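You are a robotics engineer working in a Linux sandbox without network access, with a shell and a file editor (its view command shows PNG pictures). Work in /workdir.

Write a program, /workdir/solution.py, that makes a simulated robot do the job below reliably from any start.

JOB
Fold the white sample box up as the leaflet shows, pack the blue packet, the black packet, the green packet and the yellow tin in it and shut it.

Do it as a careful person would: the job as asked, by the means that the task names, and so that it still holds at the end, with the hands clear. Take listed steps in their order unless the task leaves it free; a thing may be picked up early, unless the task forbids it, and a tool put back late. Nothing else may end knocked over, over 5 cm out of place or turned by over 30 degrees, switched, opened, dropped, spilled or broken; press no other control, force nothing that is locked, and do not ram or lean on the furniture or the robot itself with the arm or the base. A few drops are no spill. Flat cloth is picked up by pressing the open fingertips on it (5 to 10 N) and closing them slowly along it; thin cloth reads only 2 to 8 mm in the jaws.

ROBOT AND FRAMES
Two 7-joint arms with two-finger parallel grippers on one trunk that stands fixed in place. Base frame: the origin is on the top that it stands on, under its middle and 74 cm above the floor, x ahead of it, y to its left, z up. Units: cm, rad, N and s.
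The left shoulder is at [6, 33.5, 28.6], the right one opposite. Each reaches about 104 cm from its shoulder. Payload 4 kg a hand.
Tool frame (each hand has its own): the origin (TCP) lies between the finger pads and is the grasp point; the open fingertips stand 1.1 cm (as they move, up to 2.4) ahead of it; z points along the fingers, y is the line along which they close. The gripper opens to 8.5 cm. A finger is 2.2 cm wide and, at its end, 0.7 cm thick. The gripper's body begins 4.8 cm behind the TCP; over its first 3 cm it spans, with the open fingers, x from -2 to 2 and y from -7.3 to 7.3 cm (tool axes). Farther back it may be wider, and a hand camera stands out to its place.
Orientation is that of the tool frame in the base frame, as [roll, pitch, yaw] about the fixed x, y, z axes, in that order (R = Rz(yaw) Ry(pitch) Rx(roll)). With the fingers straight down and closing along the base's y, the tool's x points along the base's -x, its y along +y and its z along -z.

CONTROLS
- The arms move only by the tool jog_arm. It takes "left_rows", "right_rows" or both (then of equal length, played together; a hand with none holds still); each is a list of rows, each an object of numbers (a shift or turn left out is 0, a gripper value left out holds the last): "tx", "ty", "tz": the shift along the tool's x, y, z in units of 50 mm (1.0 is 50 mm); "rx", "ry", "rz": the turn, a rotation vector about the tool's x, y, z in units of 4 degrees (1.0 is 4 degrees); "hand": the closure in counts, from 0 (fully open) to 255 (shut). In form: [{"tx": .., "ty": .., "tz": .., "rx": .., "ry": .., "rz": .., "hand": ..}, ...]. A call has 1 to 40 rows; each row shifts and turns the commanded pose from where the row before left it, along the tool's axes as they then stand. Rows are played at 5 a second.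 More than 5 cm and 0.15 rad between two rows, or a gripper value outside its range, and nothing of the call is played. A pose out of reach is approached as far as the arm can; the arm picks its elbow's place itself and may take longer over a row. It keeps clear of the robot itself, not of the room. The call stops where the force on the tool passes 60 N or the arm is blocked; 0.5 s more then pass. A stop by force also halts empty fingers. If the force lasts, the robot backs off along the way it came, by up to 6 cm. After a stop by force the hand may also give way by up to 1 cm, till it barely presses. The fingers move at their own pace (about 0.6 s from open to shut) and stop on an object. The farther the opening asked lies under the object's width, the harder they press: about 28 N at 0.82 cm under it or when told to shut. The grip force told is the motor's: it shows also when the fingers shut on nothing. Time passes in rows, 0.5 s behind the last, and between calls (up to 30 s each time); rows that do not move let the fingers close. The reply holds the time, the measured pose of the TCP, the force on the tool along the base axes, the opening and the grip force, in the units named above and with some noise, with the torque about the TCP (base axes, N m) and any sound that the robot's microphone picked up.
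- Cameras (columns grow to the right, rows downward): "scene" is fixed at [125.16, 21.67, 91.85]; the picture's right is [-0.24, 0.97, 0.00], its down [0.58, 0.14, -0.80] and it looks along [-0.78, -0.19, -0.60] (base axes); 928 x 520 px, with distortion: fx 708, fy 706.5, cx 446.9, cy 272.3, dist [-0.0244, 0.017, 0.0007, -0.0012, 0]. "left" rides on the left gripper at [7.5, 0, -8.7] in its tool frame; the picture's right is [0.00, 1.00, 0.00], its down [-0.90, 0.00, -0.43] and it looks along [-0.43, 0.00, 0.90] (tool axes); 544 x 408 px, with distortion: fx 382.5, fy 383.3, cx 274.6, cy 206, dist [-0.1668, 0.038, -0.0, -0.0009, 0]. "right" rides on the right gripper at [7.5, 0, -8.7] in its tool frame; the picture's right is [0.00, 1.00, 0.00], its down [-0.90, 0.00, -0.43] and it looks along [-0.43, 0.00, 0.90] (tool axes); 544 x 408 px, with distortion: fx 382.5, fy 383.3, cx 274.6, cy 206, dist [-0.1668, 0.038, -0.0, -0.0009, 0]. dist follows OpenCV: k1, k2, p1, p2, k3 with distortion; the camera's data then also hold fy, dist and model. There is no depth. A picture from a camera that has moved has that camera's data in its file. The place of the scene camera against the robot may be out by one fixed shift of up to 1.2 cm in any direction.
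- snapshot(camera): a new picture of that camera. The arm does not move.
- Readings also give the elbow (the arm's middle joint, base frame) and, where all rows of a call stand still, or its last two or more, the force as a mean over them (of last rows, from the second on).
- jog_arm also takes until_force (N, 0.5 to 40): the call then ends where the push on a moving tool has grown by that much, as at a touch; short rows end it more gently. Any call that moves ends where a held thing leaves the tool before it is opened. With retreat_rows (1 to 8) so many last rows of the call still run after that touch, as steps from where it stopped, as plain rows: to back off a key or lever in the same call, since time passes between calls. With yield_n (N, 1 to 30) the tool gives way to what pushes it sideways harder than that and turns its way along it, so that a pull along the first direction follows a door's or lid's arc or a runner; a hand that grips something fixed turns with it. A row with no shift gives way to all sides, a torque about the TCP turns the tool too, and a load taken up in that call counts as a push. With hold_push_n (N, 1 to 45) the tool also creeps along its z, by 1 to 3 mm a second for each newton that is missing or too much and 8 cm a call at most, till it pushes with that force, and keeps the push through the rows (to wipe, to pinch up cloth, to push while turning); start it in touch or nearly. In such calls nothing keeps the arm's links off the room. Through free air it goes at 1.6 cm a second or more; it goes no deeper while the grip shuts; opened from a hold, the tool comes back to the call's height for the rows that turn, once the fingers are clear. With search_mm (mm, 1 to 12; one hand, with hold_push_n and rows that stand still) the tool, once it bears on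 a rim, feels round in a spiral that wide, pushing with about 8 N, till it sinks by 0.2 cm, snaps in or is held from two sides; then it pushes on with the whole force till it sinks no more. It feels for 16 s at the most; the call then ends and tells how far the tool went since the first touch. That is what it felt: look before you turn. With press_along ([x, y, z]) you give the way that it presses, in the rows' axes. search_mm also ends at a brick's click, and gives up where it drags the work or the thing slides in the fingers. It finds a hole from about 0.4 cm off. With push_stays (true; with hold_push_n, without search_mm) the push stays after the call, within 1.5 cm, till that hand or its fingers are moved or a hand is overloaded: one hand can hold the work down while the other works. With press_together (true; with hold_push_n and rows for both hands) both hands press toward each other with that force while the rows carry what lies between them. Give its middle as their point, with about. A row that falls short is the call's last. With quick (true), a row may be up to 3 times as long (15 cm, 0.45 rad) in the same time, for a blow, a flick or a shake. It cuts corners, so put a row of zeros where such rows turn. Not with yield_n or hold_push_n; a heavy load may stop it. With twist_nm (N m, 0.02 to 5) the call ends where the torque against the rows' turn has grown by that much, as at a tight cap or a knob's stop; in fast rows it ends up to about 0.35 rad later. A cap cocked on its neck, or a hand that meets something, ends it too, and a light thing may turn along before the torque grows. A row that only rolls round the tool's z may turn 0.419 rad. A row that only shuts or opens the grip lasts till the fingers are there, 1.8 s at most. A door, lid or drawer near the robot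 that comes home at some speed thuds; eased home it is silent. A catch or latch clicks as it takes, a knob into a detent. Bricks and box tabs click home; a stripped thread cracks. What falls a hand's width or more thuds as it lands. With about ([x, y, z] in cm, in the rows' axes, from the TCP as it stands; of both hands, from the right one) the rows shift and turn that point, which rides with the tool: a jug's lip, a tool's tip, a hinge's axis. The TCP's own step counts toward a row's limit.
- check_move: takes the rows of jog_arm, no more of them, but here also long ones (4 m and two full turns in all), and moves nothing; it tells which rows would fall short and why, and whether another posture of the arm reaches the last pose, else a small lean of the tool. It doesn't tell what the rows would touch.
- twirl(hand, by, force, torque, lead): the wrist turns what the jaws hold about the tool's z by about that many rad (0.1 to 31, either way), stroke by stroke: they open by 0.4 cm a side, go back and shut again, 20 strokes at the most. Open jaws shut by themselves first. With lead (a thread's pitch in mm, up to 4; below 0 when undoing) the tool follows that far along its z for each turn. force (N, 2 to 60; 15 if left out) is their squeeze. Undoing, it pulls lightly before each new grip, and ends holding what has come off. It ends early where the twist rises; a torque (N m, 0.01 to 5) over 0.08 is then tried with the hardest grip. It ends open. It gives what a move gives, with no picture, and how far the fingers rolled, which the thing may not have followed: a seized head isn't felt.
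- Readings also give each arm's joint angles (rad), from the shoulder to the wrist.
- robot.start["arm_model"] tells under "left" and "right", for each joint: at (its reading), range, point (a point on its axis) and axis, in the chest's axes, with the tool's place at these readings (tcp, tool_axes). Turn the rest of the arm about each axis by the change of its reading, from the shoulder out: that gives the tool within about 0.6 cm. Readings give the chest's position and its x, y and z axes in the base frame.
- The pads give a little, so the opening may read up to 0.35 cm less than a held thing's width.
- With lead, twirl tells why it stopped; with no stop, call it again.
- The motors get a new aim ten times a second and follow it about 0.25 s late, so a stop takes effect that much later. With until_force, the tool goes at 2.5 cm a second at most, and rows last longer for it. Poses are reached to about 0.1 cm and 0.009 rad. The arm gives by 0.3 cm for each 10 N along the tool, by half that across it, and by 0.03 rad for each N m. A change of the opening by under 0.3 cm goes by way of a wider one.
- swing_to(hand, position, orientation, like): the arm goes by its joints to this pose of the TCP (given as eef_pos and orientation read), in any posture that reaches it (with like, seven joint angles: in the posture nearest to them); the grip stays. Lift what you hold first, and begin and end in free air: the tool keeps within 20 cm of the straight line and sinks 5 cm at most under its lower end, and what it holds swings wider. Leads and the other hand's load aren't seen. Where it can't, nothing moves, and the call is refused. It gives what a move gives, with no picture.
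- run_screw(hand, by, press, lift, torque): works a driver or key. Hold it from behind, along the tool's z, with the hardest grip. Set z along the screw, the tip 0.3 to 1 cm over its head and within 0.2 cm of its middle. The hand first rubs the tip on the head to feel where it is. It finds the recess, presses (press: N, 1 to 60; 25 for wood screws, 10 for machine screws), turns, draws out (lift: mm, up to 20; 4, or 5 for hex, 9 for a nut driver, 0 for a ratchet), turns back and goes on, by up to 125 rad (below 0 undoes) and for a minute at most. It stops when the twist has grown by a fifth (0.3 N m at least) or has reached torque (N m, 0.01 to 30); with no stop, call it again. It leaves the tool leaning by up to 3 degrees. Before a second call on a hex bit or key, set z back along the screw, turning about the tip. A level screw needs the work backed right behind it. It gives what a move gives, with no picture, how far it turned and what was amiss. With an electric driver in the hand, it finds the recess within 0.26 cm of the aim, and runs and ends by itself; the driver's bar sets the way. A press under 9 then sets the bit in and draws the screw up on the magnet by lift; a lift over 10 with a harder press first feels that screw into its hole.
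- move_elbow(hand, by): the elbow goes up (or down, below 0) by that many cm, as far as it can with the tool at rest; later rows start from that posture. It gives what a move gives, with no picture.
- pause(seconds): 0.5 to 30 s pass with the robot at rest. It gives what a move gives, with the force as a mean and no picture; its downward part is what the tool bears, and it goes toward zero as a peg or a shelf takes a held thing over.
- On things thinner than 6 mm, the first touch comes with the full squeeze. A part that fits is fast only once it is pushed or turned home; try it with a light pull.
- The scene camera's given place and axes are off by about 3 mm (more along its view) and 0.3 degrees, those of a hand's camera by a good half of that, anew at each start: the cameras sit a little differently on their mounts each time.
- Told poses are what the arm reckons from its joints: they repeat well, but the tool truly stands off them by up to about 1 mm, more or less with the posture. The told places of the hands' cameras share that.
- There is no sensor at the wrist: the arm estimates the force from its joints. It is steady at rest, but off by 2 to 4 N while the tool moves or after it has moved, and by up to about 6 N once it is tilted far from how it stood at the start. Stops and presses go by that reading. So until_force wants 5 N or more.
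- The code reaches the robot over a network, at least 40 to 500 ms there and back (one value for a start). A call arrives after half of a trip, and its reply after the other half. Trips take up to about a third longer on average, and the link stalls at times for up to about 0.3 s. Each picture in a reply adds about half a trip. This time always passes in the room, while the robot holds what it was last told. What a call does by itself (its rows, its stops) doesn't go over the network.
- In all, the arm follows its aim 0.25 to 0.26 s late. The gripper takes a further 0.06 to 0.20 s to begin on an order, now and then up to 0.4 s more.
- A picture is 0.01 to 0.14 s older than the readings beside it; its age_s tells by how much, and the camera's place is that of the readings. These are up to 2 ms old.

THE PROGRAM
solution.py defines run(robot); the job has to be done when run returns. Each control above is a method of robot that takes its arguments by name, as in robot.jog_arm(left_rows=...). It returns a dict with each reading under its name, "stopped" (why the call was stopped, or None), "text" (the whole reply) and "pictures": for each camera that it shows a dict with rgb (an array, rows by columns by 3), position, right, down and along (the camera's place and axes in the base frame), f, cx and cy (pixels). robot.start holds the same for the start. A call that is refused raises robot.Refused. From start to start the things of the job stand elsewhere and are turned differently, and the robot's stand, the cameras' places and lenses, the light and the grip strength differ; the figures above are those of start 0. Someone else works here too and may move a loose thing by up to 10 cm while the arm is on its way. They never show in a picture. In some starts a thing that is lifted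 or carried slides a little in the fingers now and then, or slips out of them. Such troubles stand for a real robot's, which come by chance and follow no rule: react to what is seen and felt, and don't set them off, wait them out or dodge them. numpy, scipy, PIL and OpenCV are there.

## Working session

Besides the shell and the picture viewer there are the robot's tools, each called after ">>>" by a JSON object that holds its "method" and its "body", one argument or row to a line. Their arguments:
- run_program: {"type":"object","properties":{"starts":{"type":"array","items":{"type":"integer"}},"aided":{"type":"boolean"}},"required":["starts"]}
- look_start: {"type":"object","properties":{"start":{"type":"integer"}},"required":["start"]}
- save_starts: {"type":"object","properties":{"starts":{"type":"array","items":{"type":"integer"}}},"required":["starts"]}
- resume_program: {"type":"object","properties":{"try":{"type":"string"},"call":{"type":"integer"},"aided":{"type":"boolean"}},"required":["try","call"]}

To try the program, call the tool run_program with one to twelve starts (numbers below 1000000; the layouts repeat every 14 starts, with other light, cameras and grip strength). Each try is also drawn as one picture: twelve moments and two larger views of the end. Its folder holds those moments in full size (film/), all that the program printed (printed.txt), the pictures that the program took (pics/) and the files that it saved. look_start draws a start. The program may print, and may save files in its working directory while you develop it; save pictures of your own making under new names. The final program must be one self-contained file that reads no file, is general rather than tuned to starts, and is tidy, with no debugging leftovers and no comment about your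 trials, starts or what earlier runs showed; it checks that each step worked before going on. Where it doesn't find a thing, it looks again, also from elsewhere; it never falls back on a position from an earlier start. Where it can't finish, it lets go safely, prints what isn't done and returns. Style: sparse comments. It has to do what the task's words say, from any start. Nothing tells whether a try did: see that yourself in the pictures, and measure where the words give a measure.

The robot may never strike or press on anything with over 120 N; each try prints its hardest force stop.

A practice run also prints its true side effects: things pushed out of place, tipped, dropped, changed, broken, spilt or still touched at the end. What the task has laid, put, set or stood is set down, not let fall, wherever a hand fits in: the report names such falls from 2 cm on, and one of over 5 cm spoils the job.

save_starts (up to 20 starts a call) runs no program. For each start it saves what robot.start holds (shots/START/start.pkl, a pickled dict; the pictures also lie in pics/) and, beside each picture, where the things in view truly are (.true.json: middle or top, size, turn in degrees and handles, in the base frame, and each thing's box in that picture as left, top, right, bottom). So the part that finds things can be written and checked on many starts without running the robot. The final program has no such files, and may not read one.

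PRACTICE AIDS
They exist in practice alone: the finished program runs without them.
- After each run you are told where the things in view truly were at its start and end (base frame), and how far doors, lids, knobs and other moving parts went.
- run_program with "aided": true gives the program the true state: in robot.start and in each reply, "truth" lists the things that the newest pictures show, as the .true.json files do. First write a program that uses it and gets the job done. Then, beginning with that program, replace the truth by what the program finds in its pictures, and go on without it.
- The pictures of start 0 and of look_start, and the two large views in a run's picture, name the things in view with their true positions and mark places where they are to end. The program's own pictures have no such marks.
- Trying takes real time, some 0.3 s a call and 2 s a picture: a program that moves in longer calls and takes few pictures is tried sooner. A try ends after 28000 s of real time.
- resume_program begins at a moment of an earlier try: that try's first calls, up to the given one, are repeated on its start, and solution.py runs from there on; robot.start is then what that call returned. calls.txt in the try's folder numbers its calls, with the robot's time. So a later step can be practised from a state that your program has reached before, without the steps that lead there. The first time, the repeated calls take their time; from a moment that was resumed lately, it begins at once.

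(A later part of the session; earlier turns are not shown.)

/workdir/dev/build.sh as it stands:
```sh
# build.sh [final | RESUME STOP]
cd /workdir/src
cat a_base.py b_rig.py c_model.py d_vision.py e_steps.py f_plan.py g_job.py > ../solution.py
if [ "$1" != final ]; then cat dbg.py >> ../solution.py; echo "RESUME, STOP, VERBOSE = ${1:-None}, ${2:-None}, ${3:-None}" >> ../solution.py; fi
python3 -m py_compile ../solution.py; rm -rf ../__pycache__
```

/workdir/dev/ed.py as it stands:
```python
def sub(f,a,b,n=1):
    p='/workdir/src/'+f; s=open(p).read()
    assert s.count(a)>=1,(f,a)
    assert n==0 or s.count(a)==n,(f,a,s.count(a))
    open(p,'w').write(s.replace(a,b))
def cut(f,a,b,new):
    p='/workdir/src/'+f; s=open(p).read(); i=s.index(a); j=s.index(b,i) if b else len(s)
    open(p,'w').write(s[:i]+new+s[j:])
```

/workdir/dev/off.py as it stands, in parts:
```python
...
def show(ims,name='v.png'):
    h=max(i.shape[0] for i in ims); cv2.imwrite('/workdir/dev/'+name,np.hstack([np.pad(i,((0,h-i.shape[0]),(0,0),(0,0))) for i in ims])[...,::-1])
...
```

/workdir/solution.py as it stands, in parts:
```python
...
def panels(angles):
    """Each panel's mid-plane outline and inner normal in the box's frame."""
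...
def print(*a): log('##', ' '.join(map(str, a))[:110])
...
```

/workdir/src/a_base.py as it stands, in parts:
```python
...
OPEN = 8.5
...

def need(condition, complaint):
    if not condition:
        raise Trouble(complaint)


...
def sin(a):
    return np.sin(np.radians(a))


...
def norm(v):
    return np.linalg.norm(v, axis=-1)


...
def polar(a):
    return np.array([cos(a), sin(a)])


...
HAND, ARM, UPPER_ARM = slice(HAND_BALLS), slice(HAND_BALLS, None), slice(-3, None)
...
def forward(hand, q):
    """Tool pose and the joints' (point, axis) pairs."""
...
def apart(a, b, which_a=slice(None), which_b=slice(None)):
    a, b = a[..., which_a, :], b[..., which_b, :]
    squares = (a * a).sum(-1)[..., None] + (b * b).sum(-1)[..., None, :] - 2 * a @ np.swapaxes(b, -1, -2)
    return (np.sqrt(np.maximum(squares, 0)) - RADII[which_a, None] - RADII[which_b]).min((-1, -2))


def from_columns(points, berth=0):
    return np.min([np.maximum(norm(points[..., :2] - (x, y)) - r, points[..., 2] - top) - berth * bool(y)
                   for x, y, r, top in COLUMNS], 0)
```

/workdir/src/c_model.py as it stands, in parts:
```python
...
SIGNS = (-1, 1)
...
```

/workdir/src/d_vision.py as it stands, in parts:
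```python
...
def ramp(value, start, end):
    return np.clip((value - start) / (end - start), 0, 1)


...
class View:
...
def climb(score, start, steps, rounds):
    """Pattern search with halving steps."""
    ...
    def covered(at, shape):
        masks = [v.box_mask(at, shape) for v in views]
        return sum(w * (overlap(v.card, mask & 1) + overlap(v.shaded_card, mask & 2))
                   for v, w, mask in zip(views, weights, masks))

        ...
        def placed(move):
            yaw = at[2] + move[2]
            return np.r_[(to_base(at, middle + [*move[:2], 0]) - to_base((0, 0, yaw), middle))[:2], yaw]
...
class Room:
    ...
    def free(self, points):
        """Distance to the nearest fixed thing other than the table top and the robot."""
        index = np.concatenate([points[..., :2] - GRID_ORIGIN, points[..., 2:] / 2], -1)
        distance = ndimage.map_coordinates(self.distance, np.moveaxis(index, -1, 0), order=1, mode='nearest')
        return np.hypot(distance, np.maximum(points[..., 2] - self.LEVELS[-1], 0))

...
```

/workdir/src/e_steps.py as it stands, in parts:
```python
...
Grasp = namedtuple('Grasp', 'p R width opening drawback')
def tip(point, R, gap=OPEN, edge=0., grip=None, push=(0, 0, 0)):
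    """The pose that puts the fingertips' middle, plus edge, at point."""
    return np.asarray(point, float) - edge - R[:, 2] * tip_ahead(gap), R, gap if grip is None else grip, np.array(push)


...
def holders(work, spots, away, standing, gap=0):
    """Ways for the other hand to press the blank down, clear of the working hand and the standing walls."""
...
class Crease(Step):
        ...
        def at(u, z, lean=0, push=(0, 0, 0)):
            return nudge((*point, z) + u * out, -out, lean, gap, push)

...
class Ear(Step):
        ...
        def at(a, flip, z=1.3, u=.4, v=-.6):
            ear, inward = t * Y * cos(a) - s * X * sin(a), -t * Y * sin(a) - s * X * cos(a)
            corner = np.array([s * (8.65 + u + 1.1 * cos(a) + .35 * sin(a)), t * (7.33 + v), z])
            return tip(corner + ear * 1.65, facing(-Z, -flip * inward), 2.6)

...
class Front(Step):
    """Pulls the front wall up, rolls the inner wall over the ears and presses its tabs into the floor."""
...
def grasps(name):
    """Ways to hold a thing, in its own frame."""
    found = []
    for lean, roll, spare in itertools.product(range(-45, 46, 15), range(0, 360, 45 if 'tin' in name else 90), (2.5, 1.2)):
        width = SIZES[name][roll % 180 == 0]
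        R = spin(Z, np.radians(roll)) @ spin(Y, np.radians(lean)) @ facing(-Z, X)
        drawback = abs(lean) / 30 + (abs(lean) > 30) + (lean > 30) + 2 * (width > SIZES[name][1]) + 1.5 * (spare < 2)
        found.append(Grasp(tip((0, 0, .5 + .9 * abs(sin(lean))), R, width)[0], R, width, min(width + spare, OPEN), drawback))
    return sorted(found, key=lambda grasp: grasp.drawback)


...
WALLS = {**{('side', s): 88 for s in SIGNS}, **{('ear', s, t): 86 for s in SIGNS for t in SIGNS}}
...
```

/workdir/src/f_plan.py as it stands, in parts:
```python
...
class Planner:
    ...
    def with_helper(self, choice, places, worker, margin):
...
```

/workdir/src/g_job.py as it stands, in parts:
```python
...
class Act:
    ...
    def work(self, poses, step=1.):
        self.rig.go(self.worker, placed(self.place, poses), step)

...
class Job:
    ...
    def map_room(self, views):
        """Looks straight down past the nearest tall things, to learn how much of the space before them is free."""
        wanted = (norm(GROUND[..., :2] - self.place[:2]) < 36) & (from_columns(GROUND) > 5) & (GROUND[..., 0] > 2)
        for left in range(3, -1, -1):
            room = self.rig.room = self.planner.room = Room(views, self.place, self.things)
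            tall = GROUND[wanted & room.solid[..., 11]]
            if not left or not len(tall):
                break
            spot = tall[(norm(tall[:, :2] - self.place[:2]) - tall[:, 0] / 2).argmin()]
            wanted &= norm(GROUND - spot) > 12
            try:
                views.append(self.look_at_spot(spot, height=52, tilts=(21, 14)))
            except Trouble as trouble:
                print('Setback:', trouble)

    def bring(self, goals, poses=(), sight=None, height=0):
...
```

```bash
cd /workdir/src; awk '{ if (length($0) > 120) print FILENAME":"FNR":"$0 }' a_base.py b_rig.py c_model.py d_vision.py e_steps.py f_plan.py g_job.py; sed -n '/^def box_middle/,$p' c_model.py; sed -n 1,246p d_vision.py; sed -n '306,$p' d_vision.py
```

```text
b_rig.py:204:            p, R, _ = forward(hand, qa + random.random() * (qb - qa) + scatter * random.normal(size=7) * [1, .5, 0, 1, 1, 1, .3])
c_model.py:39:SLOTS = {'blue packet': (-3.2, -2.1), 'black packet': (3.4, 3.45), 'green packet': (3.1, -3), 'yellow tin': (-2.5, 4.35)}
d_vision.py:63:        """Colours less white. Burnt-out pixels are taken for card or wood, by their other channels or their neighbours."""
d_vision.py:114:        rims = [np.array([(*corner, SIZES[name][2]) for s in SIGNS for t in u for corner in ((s * a, t * b), (t * a, s * b))])
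d_vision.py:125:            likeness = ramp(-tint, .6, 1.2) * ramp(-warm / np.maximum(-tint, .01), -.35, -.15) * ramp(warm - tint, 0, .3)
d_vision.py:215:        return placed(climb(lambda move: covered(placed(move), shape), (0, 0, 0), first * np.array([1, 1, 3]), rounds)[0])
d_vision.py:243:        good, total, area = good + w * votes[votes > 0].sum(), total + w * abs(votes).sum(), area + w * (v.card[mask] > 0).sum()
d_vision.py:252:    brown = np.max([np.median(v.sample(v.warm.clip(0, 2) * v.open * (v.bright > .2 * v.level), edges), 1) for v in views], 0)
d_vision.py:300:        inside, around = (cv2.mean(np.dstack([image > 0, image > .2, np.float32(colour)]), m.astype(np.uint8)) for m in (mask, ring))
d_vision.py:329:        floors = [v.valid & (np.hypot(v.warm, v.tint) > 2) & (abs(np.arctan2(v.tint, v.warm) - hue) < .25) for v in views]
d_vision.py:370:        return np.minimum.reduce([(self.free(centres) - RADII).min(-1), own.min(-1), apart(centres, centres, HAND, UPPER_ARM)])
e_steps.py:169:            work.helpers = (holders(work, [(-3.5 * s, -2.5), (-4 * s, 1)], -s * X, {**WALLS, **Front.goal}, 4) if front_up
e_steps.py:206:            scoop=[at(11.8, 4, 25, 4.5, 1), at(11.6, .45, 25, 4.5, 1), at(10.3, .5, 25, 4.5, 1), at(8.6, 1.7, 25, 4.5, 1)]
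e_steps.py:212:            right=[at(u, z, 22, 4.3, -1) for u, z in ((8.5, 4), (5, 3.6), (2.8, 4.4), (.9, 5), (-.4, 5.6), (-3.2, 5.8))],
e_steps.py:327:            return [7.66, 5.26] + 14.27 * polar(180 - short) + 2.2 * polar(180 - short + a) + .15 * polar(90 - short + a)
e_steps.py:410:    for lean, roll, spare in itertools.product(range(-45, 46, 15), range(0, 360, 45 if 'tin' in name else 90), (2.5, 1.2)):
e_steps.py:414:        found.append(Grasp(tip((0, 0, .5 + .9 * abs(sin(lean))), R, width)[0], R, width, min(width + spare, OPEN), drawback))
f_plan.py:67:        return np.concatenate([np.minimum(self.room.free(world).min(1), from_columns(world[:, points[:, 2] > 1]).min(1, initial=9))
f_plan.py:82:                both = self.with_helper(choice, places[live[some]], centres[some], margin[some]) if helper else margin[some]
g_job.py:317:                  - np.maximum(12 - points[:, 0], 0) / 3 - norm(points[:, :2] - self.things[name][:2]) / 40 - 5 * barred)
def box_middle(angles):
    return np.mean([mid.mean(0) for mid, _ in panels(angles).values()], 0) * [1, 1, 0] + 2 * Y


def from_thing(name, place, points):
    """Distance across the table from a thing's outline."""
    p, half = abs(to_local(place, points)[..., :2]), np.array(SIZES[name][:2]) / 2
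    if 'tin' in name:
        return norm(p) - half[0]
    return norm(np.maximum(p - half, 0)) + np.minimum((p - half).max(-1), 0)


def footprint(name):
    a, b = np.array(SIZES[name][:2]) / 2
    if 'tin' in name:
        return np.array([a * polar(t) for t in range(0, 360, 20)])
    return np.array([(-a, -b), (a, -b), (a, b), (-a, b)])


def base_outline(name):
    return edge_points(footprint(name), 1) @ np.eye(2, 3)


def solid(name, place):
    outline = footprint(name)
    return to_base(place, np.concatenate([np.c_[outline, np.full(len(outline), z)] for z in (0, SIZES[name][2])]))


# ---------------------------------------------------------------- seeing

GRID_ORIGIN, GRID_SHAPE = np.array([-30., -90.]), (130, 180)
WOOD = np.array([.11, -.11])  # log(red/green), log(blue/green) of light wood against white
GROUND = np.dstack([*(np.indices(GRID_SHAPE) + GRID_ORIGIN[:, None, None]), np.zeros(GRID_SHAPE)])


def ramp(value, start, end):
    return np.clip((value - start) / (end - start), 0, 1)


def fill(mask, outline, label=1):
    cv2.fillConvexPoly(mask, np.round(np.clip(outline, -2e4, 2e4) * 16).astype(np.int32), label, cv2.LINE_8, 4)


def grow(mask, by):
    return cv2.distanceTransform((mask == 0).astype(np.uint8), cv2.DIST_L2, 5) <= by


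def on_grid(outlines):
    mask = np.zeros(GRID_SHAPE, np.uint8)
    for outline in outlines:
        fill(mask, cv2.convexHull((outline[:, :2] - GRID_ORIGIN)[:, ::-1].astype(np.float32))[:, 0])
    return mask > 0


def from_grid(grid, points):
    return ndimage.map_coordinates(grid, np.moveaxis(points[..., :2] - GRID_ORIGIN, -1, 0), order=1, mode='nearest')


class View:
    """An undistorted picture with the robot masked out and its colours measured against white."""

    def __init__(self, camera, picture, bodies, room=None):
        self.camera, self.eye = camera, np.array(picture['position'], float)
        self.axes = np.array([picture[k] for k in ('right', 'down', 'along')], float)
        rgb = cv2.GaussianBlur(np.asarray(picture['rgb'], np.float32), (0, 0), .8)
        self.shape = rgb.shape[:2]
        self.centre, self.f = np.array([picture['cx'], picture['cy']]), picture['f'] * .94
        lens = [np.array([[fx, 0, self.centre[0]], [0, fy, self.centre[1]], [0, 0, 1]])
                for fx, fy in ((picture['f'], picture.get('fy', picture['f'])), (self.f, self.f))]
        rgb = cv2.undistort(rgb, lens[0], np.array(picture.get('dist', [0] * 5), float), None, lens[1])
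        self.bright, self.glaring, self.burnt = rgb.max(-1), np.median(rgb, -1) > 232, rgb > 250
        self.chroma = np.float16(np.log((rgb[..., ::2] + 6) / (rgb[..., 1:2] + 6)))
        dip = cv2.morphologyEx(self.bright, cv2.MORPH_BLACKHAT, np.ones((9, 9), np.uint8))
        self.valid = ndimage.binary_erosion(self.bright > 0, iterations=2) & ~self.robot_mask(bodies)
        self.open = self.valid & ~room.hides(self) if room else self.valid
        self.lines = np.float16(cv2.GaussianBlur(dip / (dip + self.bright + 20) * self.open, (0, 0), 1))

    def robot_mask(self, bodies):
        mask = np.zeros(self.shape, np.uint8)
        for hand, centres in bodies.items():
            count = 6 if hand == self.camera else len(RADII)
            for centre, radius in zip(centres[:count], RADII):
                depth = (centre - self.eye) @ self.axes[2]
                if depth > radius + 1:
                    cv2.circle(mask, tuple(int(c) for c in self.project(centre)),
                               int(self.f * (radius + (.35 if hand == self.camera else 1.5)) / depth), 1, -1)
        return mask > 0

    def against(self, white):
        """Colours less white. Burnt-out pixels are taken for card or wood, by their other channels or their neighbours."""
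        relative, burnt = self.chroma - np.float32(white), self.burnt.sum(-1)
        relative = np.where(self.burnt[..., ::2], np.maximum(relative, np.minimum(-relative[..., ::-1], .15)), relative)
        relative -= self.burnt[..., 1:2] * np.clip(relative.mean(-1, keepdims=True), 0, .1)
        pale = norm(relative) < .25
        doubtful, known = (burnt == 2) & pale, (burnt < 2) & self.glaring & pale
        if doubtful.any() and known.any():
            smooth = cv2.blur(relative * known[..., None], (9, 9)) / (cv2.blur(known * 1., (9, 9))[..., None] + 1e-6)
            nearest = ndimage.distance_transform_edt(~known, return_distances=False, return_indices=True)
            relative[doubtful] = smooth[tuple(nearest[:, doubtful])]
        return relative * (burnt < 3)[..., None]

    def balance(self, white, level):
        """warm is 0 on card and 1 on the table top; tint is the colour across that direction."""
        self.level = level = float(level)
        relative = self.against(white) / (WOOD @ WOOD)
        self.warm, self.tint = np.float32(relative @ WOOD), np.float32(relative @ [-WOOD[1], WOOD[0]])
        lit, self.tone = ramp(self.bright / level, .2, .35), np.log(self.bright / level + .12)
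        off_white = np.hypot(np.maximum(self.warm, -.5 * self.warm), .7 * self.tint)
        self.card = (1 - 2 * ramp(off_white, .3, .7)) * lit * self.open
        self.shaded_card = np.maximum(self.card, -.25 * ramp(self.bright / level, .6, .8) * (self.card < 0))
        woody = (self.warm > .66) & (self.warm < 2.2) & (abs(self.tint) < .6) & (lit > .5) & self.valid
        count, labels = cv2.connectedComponents(cv2.morphologyEx(np.uint8(woody), cv2.MORPH_OPEN, np.ones((4, 4))))
        self.table = (np.bincount(labels.ravel(), self.warm.ravel() - .77, count) > 0)[labels] & (labels > 0)

    def project(self, points):
        d = (points - self.eye) @ self.axes.T
        return self.centre + self.f * d[..., :2] / np.maximum(d[..., 2:], .5)

    def sample(self, image, points):
        uv = self.project(points).astype(np.float32)
        return cv2.remap(np.asarray(image, np.float32), uv[..., 0], uv[..., 1], cv2.INTER_LINEAR)

    def box_mask(self, place, shape):
        """1 on the box, 2 on outer faces that stand up: the table's light tints those."""
        mask, eye = np.zeros(self.shape, np.uint8), to_local(place, self.eye)
        faces = [(mid, normal, np.sign((eye - mid[0]) @ normal)) for mid, normal in shape.values()]
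        for label in (1, 2):
            for mid, normal, side in faces:
                if label == 1 + (side < 0 and normal[2] > -.5):
                    fill(mask, self.project(to_base(place, mid + normal * CARD / 2 * side)), label)
        return mask

    def thing_mask(self, name, place):
        mask = np.zeros(self.shape, np.uint8)
        fill(mask, cv2.convexHull(self.project(solid(name, place)).astype(np.float32))[:, 0])
        return mask

    def contrast(self, name, place):
        """How much of the outline of a packet's top shows as an edge, 0 to 1."""
        half, u = np.array(SIZES[name][:2]) / 2, np.linspace(-.85, .85, 9)
        rims = [np.array([(*corner, SIZES[name][2]) for s in SIGNS for t in u for corner in ((s * a, t * b), (t * a, s * b))])
                for a, b in (half - .2, half + .2)]
        inside, outside = self.sample(self.tone, to_base(place, rims))
        return ramp(abs(outside - inside), .03, .25).mean()

    def colour(self, name):
        """How well each pixel has the colour of a thing, 0 to 1."""
        warm, tint = self.warm, self.tint
        if 'blue' in name:
            likeness = ramp(-warm, .6, 1.3) * ramp(warm / np.minimum(tint, -.01), .9, 1.5)
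        elif 'green' in name:
            likeness = ramp(-tint, .6, 1.2) * ramp(-warm / np.maximum(-tint, .01), -.35, -.15) * ramp(warm - tint, 0, .3)
        elif 'yellow' in name:
            likeness = ramp(warm, 1.7, 2.3) * ramp(tint / np.maximum(warm, .01), -1.15, -.9) * ramp(-tint, .3, .6)
        else:
            sharp = abs(cv2.Laplacian(cv2.GaussianBlur(self.tone, (0, 0), 1), cv2.CV_32F)) > .05  # shadows are soft
            dark = ramp(self.bright / self.level, .62, .42) * ramp(np.hypot(warm, tint), .9, .6) * self.valid
            return dark * (.3 + .7 * grow(sharp, .7 * self.f / self.eye[2]))
        return likeness * ramp(self.bright / self.level, .12, .22) * self.valid


def guess_white(views):
    """A camera's white and its brightness, from the pair of colours that white things and wood make."""
    usable = [v.valid & (v.bright > 90) & (v.bright < 250) for v in views]
    chroma = np.concatenate([v.chroma[mask][::5] for v, mask in zip(views, usable)], dtype=float)
    bright = np.concatenate([v.bright[mask][::5] for v, mask in zip(views, usable)])
    counts = ndimage.gaussian_filter(np.histogram2d(*chroma.T, 80, [(-.4, .4)] * 2, weights=bright ** 3)[0], 1.5)
    wood = np.roll(counts, np.round(-100 * WOOD).astype(int), (0, 1))
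    white = np.array(np.unravel_index((np.sqrt(counts) * wood).argmax(), counts.shape)) / 100 - .395
    return white, np.percentile(bright[norm(chroma - white) < .06], 80)


def climb(score, start, steps, rounds):
    """Pattern search with halving steps."""
    at, steps = np.array(start, float), np.array(steps, float)
    best = score(at)
    for _ in range(rounds):
        for _ in range(8):
            before = best
            for move in np.r_[np.diag(steps), -np.diag(steps)]:
                value = score(at + move) if move.any() else best
                if value > best:
                    at, best = at + move, value
            if best == before:
                break
        steps /= 2
    return at, best


def overlap(image, mask):
    return cv2.mean(image, mask)[0] * cv2.countNonZero(mask)


def search(evidence, outlines, yaws, rim):
    """Per grid cell, the best match of a shape against its rim, and the yaw of that match."""
    half = int(max(norm(o[:, :2]).max() for o in outlines) + rim) + 2
    scores = []
    for yaw in yaws:
        mask = np.zeros((8 * half + 4, 8 * half + 4), np.uint8)
        for outline in outlines:
            fill(mask, to_base((half + .375, half + .375, yaw), outline)[:, 1::-1] * 4)
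        ring = grow(mask > 0, 4 * rim) & (mask == 0)
        kernel = cv2.resize((mask / mask.sum() - ring / ring.sum()), (2 * half + 1,) * 2, interpolation=cv2.INTER_AREA)
        scores.append(cv2.filter2D(evidence.astype(float), -1, 16 * kernel, borderType=cv2.BORDER_CONSTANT))
    return np.max(scores, 0), np.array(yaws)[np.argmax(scores, 0)]


def peaks(scores, yaws, count, spacing):
    scores = scores.copy()
    for _ in range(count):
        cell = np.unravel_index(scores.argmax(), GRID_SHAPE)
        yield np.r_[GROUND[cell][:2], yaws[cell]]
        scores[norm(GROUND - GROUND[cell]) < spacing] = -9


def mosaic(views, image, height):
    seen = sum(v.sample(v.valid, GROUND + height * Z) for v in views)
    return sum(v.sample(image(v), GROUND + height * Z) for v in views) / (seen + .3)


def weight(view, place):
    """Makes pixel counts comparable between views; the hands' cameras are the better calibrated."""
    return (norm(view.eye - place * [1, 1, 0]) / view.f) ** 2 * (.15 if view.camera == 'scene' else 1)


def fit_box(views, place, angles, loose=(), step=1.):
    """Fits the box's silhouette and cut edges: its place, the angles of the hinges named in loose, and a score."""
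    weights = [weight(v, place) for v in views]
    angles, expected, middle = dict(angles), angles, box_middle(angles)

    def covered(at, shape):
        masks = [v.box_mask(at, shape) for v in views]
        return sum(w * (overlap(v.card, mask & 1) + overlap(v.shaded_card, mask & 2))
                   for v, w, mask in zip(views, weights, masks))

    def slide(at, first, rounds):
        shape = panels(angles)

        def placed(move):
            yaw = at[2] + move[2]
            return np.r_[(to_base(at, middle + [*move[:2], 0]) - to_base((0, 0, yaw), middle))[:2], yaw]
        return placed(climb(lambda move: covered(placed(move), shape), (0, 0, 0), first * np.array([1, 1, 3]), rounds)[0])

    def rate(name, angle):
        shape = panels({**angles, name: angle})
        edge = edge_points(shape[name][0], .25)
        edge = to_base(place, edge[edge[:, 2] > max(edge[:, 2].max() - 1.2, 1.5)])
        lines = sum(v.sample(v.lines, edge[None]).sum() for v in views if v.camera != 'scene' and len(edge))
        return covered(place, shape) + .5 * lines - .01 * abs(angle - expected.get(name, 0))

    for _ in range(4):
        place, before = slide(place, step, int(np.log2(step / .05)) + 1), dict(angles)
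        for name in loose:
            coarse = max(range(0, 106, 3), key=lambda a: rate(name, a))
            angles[name] = max(range(coarse - 2, coarse + 3), key=lambda a: rate(name, a))
        if all(abs(angles[name] - before.get(name, 0)) < 6 for name in loose):
            break
    place = slide(place, .2, 3) if loose else place
    return place, angles, covered(place, panels(angles))


def box_match(views, place, angles):
    """Share of the outline that the pictures confirm, and the area of card that they show."""
    shape, good, total, area = panels(angles), 0, 1e-6, 0
    for v in views:
        labels, w = v.box_mask(place, shape), weight(v, place)
        mask, px = labels > 0, v.f / norm(v.eye - place * [1, 1, 0])
        inside, outside = grow(~mask, 1.5 * px) & ~grow(~mask, .3 * px), grow(mask, 1.5 * px) & ~grow(mask, .3 * px)
        votes = np.r_[v.card[inside & (labels == 1)], -v.card[outside]]
        good, total, area = good + w * votes[votes > 0].sum(), total + w * abs(votes).sum(), area + w * (v.card[mask] > 0).sum()
    return good / total, area


def find_thing(views, name, box, where):
    """The best match for a thing among the grid cells in where."""
    def image(v):
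        evidence, colour = thing_evidence(v, name, box)
        return np.maximum(evidence, 0) * .5 + colour
    scores, yaws = search(mosaic(views, image, 1.2), [solid(name, np.zeros(3))[:len(footprint(name))]],
                          range(0, 180, 30), 2)
    remote = norm(GROUND[..., :2] - box[0][:2]) / 400
    fits = [fit_thing(views, name, place, box) for place in peaks(scores - remote - 9 * ~where, yaws, 4, 5)]
    fits = [(place, quality * (from_grid(grow(where, 1) * 1., place[None])[0] > .5)) for place, quality in fits]
    return max(fits, key=lambda fit: fit[1] - norm(fit[0][:2] - box[0][:2]) / 300)


class Room:
    """What stands around the work. Space is free where a camera saw table or floor through it."""
    LEVELS = np.arange(0, 29, 2.)

    def __init__(self, views, blank, things):
        shape = panels({})
        loose = on_grid([solid(*thing) for thing in things.items()])
        cleared = grow(on_grid([to_base(blank, mid) for mid, _ in shape.values()]), 1.5) | grow(loose, 2.5)
        vivid = np.concatenate([np.arctan2(v.tint, v.warm)[v.valid & (np.hypot(v.warm, v.tint) > 2.5)] for v in views])
        hue = np.median(vivid)
        floors = [v.valid & (np.hypot(v.warm, v.tint) > 2) & (abs(np.arctan2(v.tint, v.warm) - hue) < .25) for v in views]
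        bare = []
        for v, floor in zip(views, floors):
            card = v.box_mask(blank, shape) > 0
            rim = grow(card, 9) & ~grow(card, 4) & v.valid
            if ((v.warm < .5) & ~floor & rim).sum() > .06 * rim.sum():
                card[:] = False
            seen = v.table | floor | card & (v.card > 0)
            bare.append(ndimage.binary_erosion(ndimage.binary_closing(seen, iterations=3), iterations=2))
        columns = from_columns(GROUND) < 1.5
        table = sum(v.sample(v.table, GROUND) > .5 for v in views)
        floor = sum(v.sample(floor, GROUND) > .5 for v, floor in zip(views, floors))
        wood = ndimage.binary_opening((table > 2 * floor) & ~cleared, iterations=2)
        labels = ndimage.label(ndimage.binary_closing(wood | cleared, iterations=2) & (wood | (floor == 0)))[0]
        top = wood & (labels == np.bincount(labels[cleared & (labels > 0)]).argmax())
        self.top = ndimage.binary_fill_holes(on_grid([GROUND[top | loose]]) & (floor <= table))
        self.inland = ndimage.distance_transform_edt(self.top) - ndimage.distance_transform_edt(~self.top)
        layers = []
        for z in self.LEVELS:
            hidden = sum(v.sample(image, GROUND + z * Z) > .5 for v, image in zip(views, bare)) == 0
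            if z == 0:
                hidden = ndimage.binary_opening(hidden & ~cleared & ~columns & (self.inland > -3), np.ones((2, 2)))
            else:
                hidden &= grow(layers[-1], 1.5) & ~columns & ~(cleared & (z < 9))
            layers.append(hidden)
        close = [(v.sample(v.valid, GROUND + .8 * Z) > .5, v.sample(image, GROUND + .8 * Z) > .5)
                 for v, image in zip(views, bare) if v.camera != 'scene']
        looks, misses = np.sum(close, 0)
        small = (looks > 4) & (misses == 0) & ~grow(layers[0], 2.5) & ~cleared & ~columns & (self.inland > 0)
        self.solid = np.dstack(layers) | grow(small, 1)[..., None] & (self.LEVELS < 3)
        self.roomy = (ndimage.uniform_filter(layers[0] * 1., 13) < .45) & (self.inland > -1) & ~columns
        self.distance = ndimage.distance_transform_edt(~self.solid, sampling=(1, 1, 2))

    def free(self, points):
        """Distance to the nearest fixed thing other than the table top and the robot."""
        index = np.concatenate([points[..., :2] - GRID_ORIGIN, points[..., 2:] / 2], -1)
        distance = ndimage.map_coordinates(self.distance, np.moveaxis(index, -1, 0), order=1, mode='nearest')
        return np.hypot(distance, np.maximum(points[..., 2] - self.LEVELS[-1], 0))

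    def clearance(self, centres):
        own = (from_columns(centres, BERTH) - RADII)[..., :-1]
        return np.minimum.reduce([(self.free(centres) - RADII).min(-1), own.min(-1), apart(centres, centres, HAND, UPPER_ARM)])

    def hides(self, view):
        """Pixels that show a fixed thing or the robot's stand."""
        v, u = np.mgrid[3.5:view.shape[0]:8, 3.5:view.shape[1]:8]
        rays = np.dstack([(u - view.centre[0]) / view.f, (v - view.centre[1]) / view.f, 1 + 0 * u]) @ view.axes
        heights = np.arange(.5, min(view.eye[2], 60), 1.5)[:, None, None, None]
        points = view.eye + rays * (heights - view.eye[2]) / np.minimum(rays[..., 2:], -.05)
        hit = (np.minimum(self.free(points), from_columns(points)) < .8).any(0)
        return cv2.resize(hit.astype(np.uint8), view.shape[::-1], interpolation=cv2.INTER_NEAREST) > 0
```

```bash
cd /workdir/src; cat > /tmp/e2.py <<'E'
exec(open('../dev/ed.py').read())
sub('b_rig.py', "            p, R, _ = forward(hand, qa + random.random() * (qb - qa) + scatter * random.normal(size=7) * [1, .5, 0, 1, 1, 1, .3])",
"            midway = qa + random.random() * (qb - qa)\n            p, R, _ = forward(hand, midway + scatter * random.normal(size=7) * [1, .5, 0, 1, 1, 1, .3])")
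sub('c_model.py', "'green packet': (3.1, -3), 'yellow tin': (-2.5, 4.35)}", "'green packet': (3.1, -3),\n         'yellow tin': (-2.5, 4.35)}")
sub('d_vision.py', "Burnt-out pixels are taken for card or wood, by their other channels or their neighbours.", "Burnt-out pixels are taken for card or wood, by their other channels or neighbours.")
sub('d_vision.py', "for s in SIGNS for t in u for corner in ((s * a, t * b), (t * a, s * b))])\n", "for s in SIGNS for t in u\n                          for corner in ((s * a, t * b), (t * a, s * b))])\n")
sub('d_vision.py', "            likeness = ramp(-tint, .6, 1.2) * ramp(-warm / np.maximum(-tint, .01), -.35, -.15) * ramp(warm - tint, 0, .3)",
"            likeness = (ramp(-tint, .6, 1.2) * ramp(-warm / np.maximum(-tint, .01), -.35, -.15)\n                        * ramp(warm - tint, 0, .3))")
sub('d_vision.py', '''        def placed(move):
            yaw = at[2] + move[2]''', '''        def moved(move):
            yaw = at[2] + move[2]''')
sub('d_vision.py', "        return placed(climb(lambda move: covered(placed(move), shape), (0, 0, 0), first * np.array([1, 1, 3]), rounds)[0])",
"        steps = first * np.array([1, 1, 3])\n        return moved(climb(lambda move: covered(moved(move), shape), (0, 0, 0), steps, rounds)[0])")
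sub('d_vision.py', "        good, total, area = good + w * votes[votes > 0].sum(), total + w * abs(votes).sum(), area + w * (v.card[mask] > 0).sum()\n    return good / total, area",
"        good, total = good + w * votes[votes > 0].sum(), total + w * abs(votes).sum()\n        area += w * (v.card[mask] > 0).sum()\n    return good / total, area")
sub('d_vision.py', "(v.bright > .2 * v.level), edges), 1) for v in views], 0)", "(v.bright > .2 * v.level), edges), 1)\n                    for v in views], 0)")
sub('d_vision.py', "        inside, around = (cv2.mean(np.dstack([image > 0, image > .2, np.float32(colour)]), m.astype(np.uint8)) for m in (mask, ring))",
"        layers = np.dstack([image > 0, image > .2, np.float32(colour)])\n        inside, around = (cv2.mean(layers, m.astype(np.uint8)) for m in (mask, ring))")
sub('d_vision.py', "(abs(np.arctan2(v.tint, v.warm) - hue) < .25) for v in views]", "(abs(np.arctan2(v.tint, v.warm) - hue) < .25)\n                  for v in views]")
sub('d_vision.py', "own.min(-1), apart(centres, centres, HAND, UPPER_ARM)])", "own.min(-1),\n                                  apart(centres, centres, HAND, UPPER_ARM)])")
sub('e_steps.py', '''            work.helpers = (holders(work, [(-3.5 * s, -2.5), (-4 * s, 1)], -s * X, {**WALLS, **Front.goal}, 4) if front_up
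                            else holders(work, spots, -t * Y, WALLS, 6))''', '''            if front_up:
                work.helpers = holders(work, [(-3.5 * s, -2.5), (-4 * s, 1)], -s * X, {**WALLS, **Front.goal}, 4)
            else:
                work.helpers = holders(work, spots, -t * Y, WALLS, 6)''')
sub('e_steps.py', "scoop=[at(11.8, 4, 25, 4.5, 1), at(11.6, .45, 25, 4.5, 1), at(10.3, .5, 25, 4.5, 1), at(8.6, 1.7, 25, 4.5, 1)]",
"scoop=[at(u, z, 25, 4.5, 1) for u, z in ((11.8, 4), (11.6, .45), (10.3, .5), (8.6, 1.7))]")
sub('e_steps.py', "right=[at(u, z, 22, 4.3, -1) for u, z in ((8.5, 4), (5, 3.6),", "right=[at(u, z, 22, 4.3, -1)\n                   for u, z in ((8.5, 4), (5, 3.6),")
sub('e_steps.py', "            return [7.66, 5.26] + 14.27 * polar(180 - short) + 2.2 * polar(180 - short + a) + .15 * polar(90 - short + a)",
"            hinge = [7.66, 5.26] + 14.27 * polar(180 - short)\n            return hinge + 2.2 * polar(180 - short + a) + .15 * polar(90 - short + a)")
sub('e_steps.py', '''    found = []
    for lean, roll, spare in itertools.product(range(-45, 46, 15), range(0, 360, 45 if 'tin' in name else 90), (2.5, 1.2)):''',
'''    found, rolls = [], range(0, 360, 45 if 'tin' in name else 90)
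    for lean, roll, spare in itertools.product(range(-45, 46, 15), rolls, (2.5, 1.2)):''')
sub('e_steps.py', "        found.append(Grasp(tip((0, 0, .5 + .9 * abs(sin(lean))), R, width)[0], R, width, min(width + spare, OPEN), drawback))",
"        p = tip((0, 0, .5 + .9 * abs(sin(lean))), R, width)[0]\n        found.append(Grasp(p, R, width, min(width + spare, OPEN), drawback))")
sub('f_plan.py', "np.minimum(self.room.free(world).min(1), from_columns(world[:, points[:, 2] > 1]).min(1, initial=9))", "np.minimum(self.room.free(world).min(1),\n                                          from_columns(world[:, points[:, 2] > 1]).min(1, initial=9))")
sub('f_plan.py', "                both = self.with_helper(choice, places[live[some]], centres[some], margin[some]) if helper else margin[some]",
"                both = margin[some]\n                if helper:\n                    both = self.with_helper(choice, places[live[some]], centres[some], both)")
sub('g_job.py', "                  - np.maximum(12 - points[:, 0], 0) / 3 - norm(points[:, :2] - self.things[name][:2]) / 40 - 5 * barred)",
"                  - np.maximum(12 - points[:, 0], 0) / 3 - norm(points[:, :2] - self.things[name][:2]) / 40\n                  - 5 * barred)")
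sub('a_base.py', '''def need(condition, complaint):''', '''MISHAPS = Trouble, ValueError, IndexError  # the last two come of a picture or a plan with nothing in it


def need(condition, complaint):''')
sub('g_job.py', '''            except Trouble as trouble:
                print('Setback:', trouble)
                setbacks, upset''', '''            except MISHAPS as trouble:
                print('Setback:', trouble)
                setbacks, upset''')
sub('g_job.py', '''    except Trouble as trouble:
        print('The hands could not''', '''    except MISHAPS as trouble:
        print('The hands could not''')
E
python3 /tmp/e2.py; grep -n "box_match(.*)\[1\]\|= box_match" *.py; cd ..; sh dev/build.sh final; awk '{ if (length($0) > 120) print FNR }' solution.py; diff <(cat dev/bak085/{a_base,b_rig,c_model,d_vision}.py) <(cat src/{a_base,b_rig,c_model,d_vision}.py) | grep -c '^[<>]'; cd dev; python3 t5.py | tail -9; python3 - <<'E'
import numpy as np
def load(d):
    g={}
    for f in 'a_base b_rig c_model d_vision e_steps f_plan g_job'.split(): exec(open(f'{d}/{f}.py').read(),g)
    return g
a,b=load('/workdir/dev/bak085'),load('/workdir/src')
for ga,gb in zip(a['all_steps'](),b['all_steps']()):
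    for sa,sb in zip(ga,gb):
        same=all(np.allclose(wa.centres,wb.centres) and len(wa.helpers)==len(wb.helpers) for wa,wb in zip(sa.works,sb.works))
        hs=all(x is None or x.centres.shape==y.centres.shape and np.allclose(x.centres,y.centres) for wa,wb in zip(sa.works,sb.works) for x,y in zip(wa.helpers,wb.helpers))
        print(sa.name,same,hs,end='; ')
b['Ear'](1,1,True); b['Shut']()
E
```

```text
g_job.py:93:            seen = box_match(views, *self.box)[0] > .75
g_job.py:202:        share = box_match(near, *self.box)[0]
37
    PACK blue packet left db 1.5 w 3.6 (array([-3.2, -2.1]), np.float64(90.0))
  -> False ['blue packet', 'yellow tin', 'back', 'lid'] 0.6s
506
['back', 'lid']
0
    PACK green packet left db 0.0 w 4 (array([ 3.  , -3.25]), np.float64(270.0))
  -> False ['back', 'lid'] 0.2s
flat
[15, 12, 22, 31]
('side', -1) True True; ('side', 1) True True; ('ear', -1, -1) True True; ('ear', -1, 1) True True; ('ear', 1, -1) True True; ('ear', 1, 1) True True; inner True True; front True True; ('wing', -1) True True; ('wing', 1) True True; flap True True; blue packet True True; black packet True True; green packet True True; yellow tin True True; back True True; lid True False; 
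```

```bash
cd /workdir/src; cat > /tmp/e3.py <<'E'
import re
exec(open('../dev/ed.py').read())
sub('d_vision.py', '''"""Share of the outline that the pictures confirm, and the area of card that they show."""
    shape, good, total, area = panels(angles), 0, 1e-6, 0''', '''"""Share of the outline that the pictures confirm."""
    shape, good, total = panels(angles), 0, 1e-6''')
sub('d_vision.py', "        area += w * (v.card[mask] > 0).sum()\n    return good / total, area", "    return good / total")
for f in ('d_vision.py','g_job.py','dbg.py'):
    s=open(f).read(); s,n=re.subn(r'(box_match\([^()]*\))\[0\]', r'\1', s); open(f,'w').write(s); print(f,n)
E
python3 /tmp/e3.py; grep -n "box_match" *.py | cut -c1-190; cd ..; sh dev/build.sh final; cp solution.py dev/final087.py
```

```text
d_vision.py 1
g_job.py 4
dbg.py 2
d_vision.py:238:def box_match(views, place, angles):
d_vision.py:265:    return max(fits, key=lambda place: box_match(views, place, angles))
dbg.py:47:    if loose or box_match(j.views, *j.box) < .9: log('   look', state(j), 'm%.2f' % box_match(j.views, *j.box), 'n%d' % len(j.views), *['%s=%d' % (nm(n), j.angles.get(n, 0)) for n 
g_job.py:93:            seen = box_match(views, *self.box) > .75
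g_job.py:157:            return box_match(views, place, angles), place, angles
g_job.py:202:        share = box_match(near, *self.box)
g_job.py:204:        if share > .6 and (displaced(before, other) < 1.4 or box_match(near, other, self.angles) < share + .08):
```

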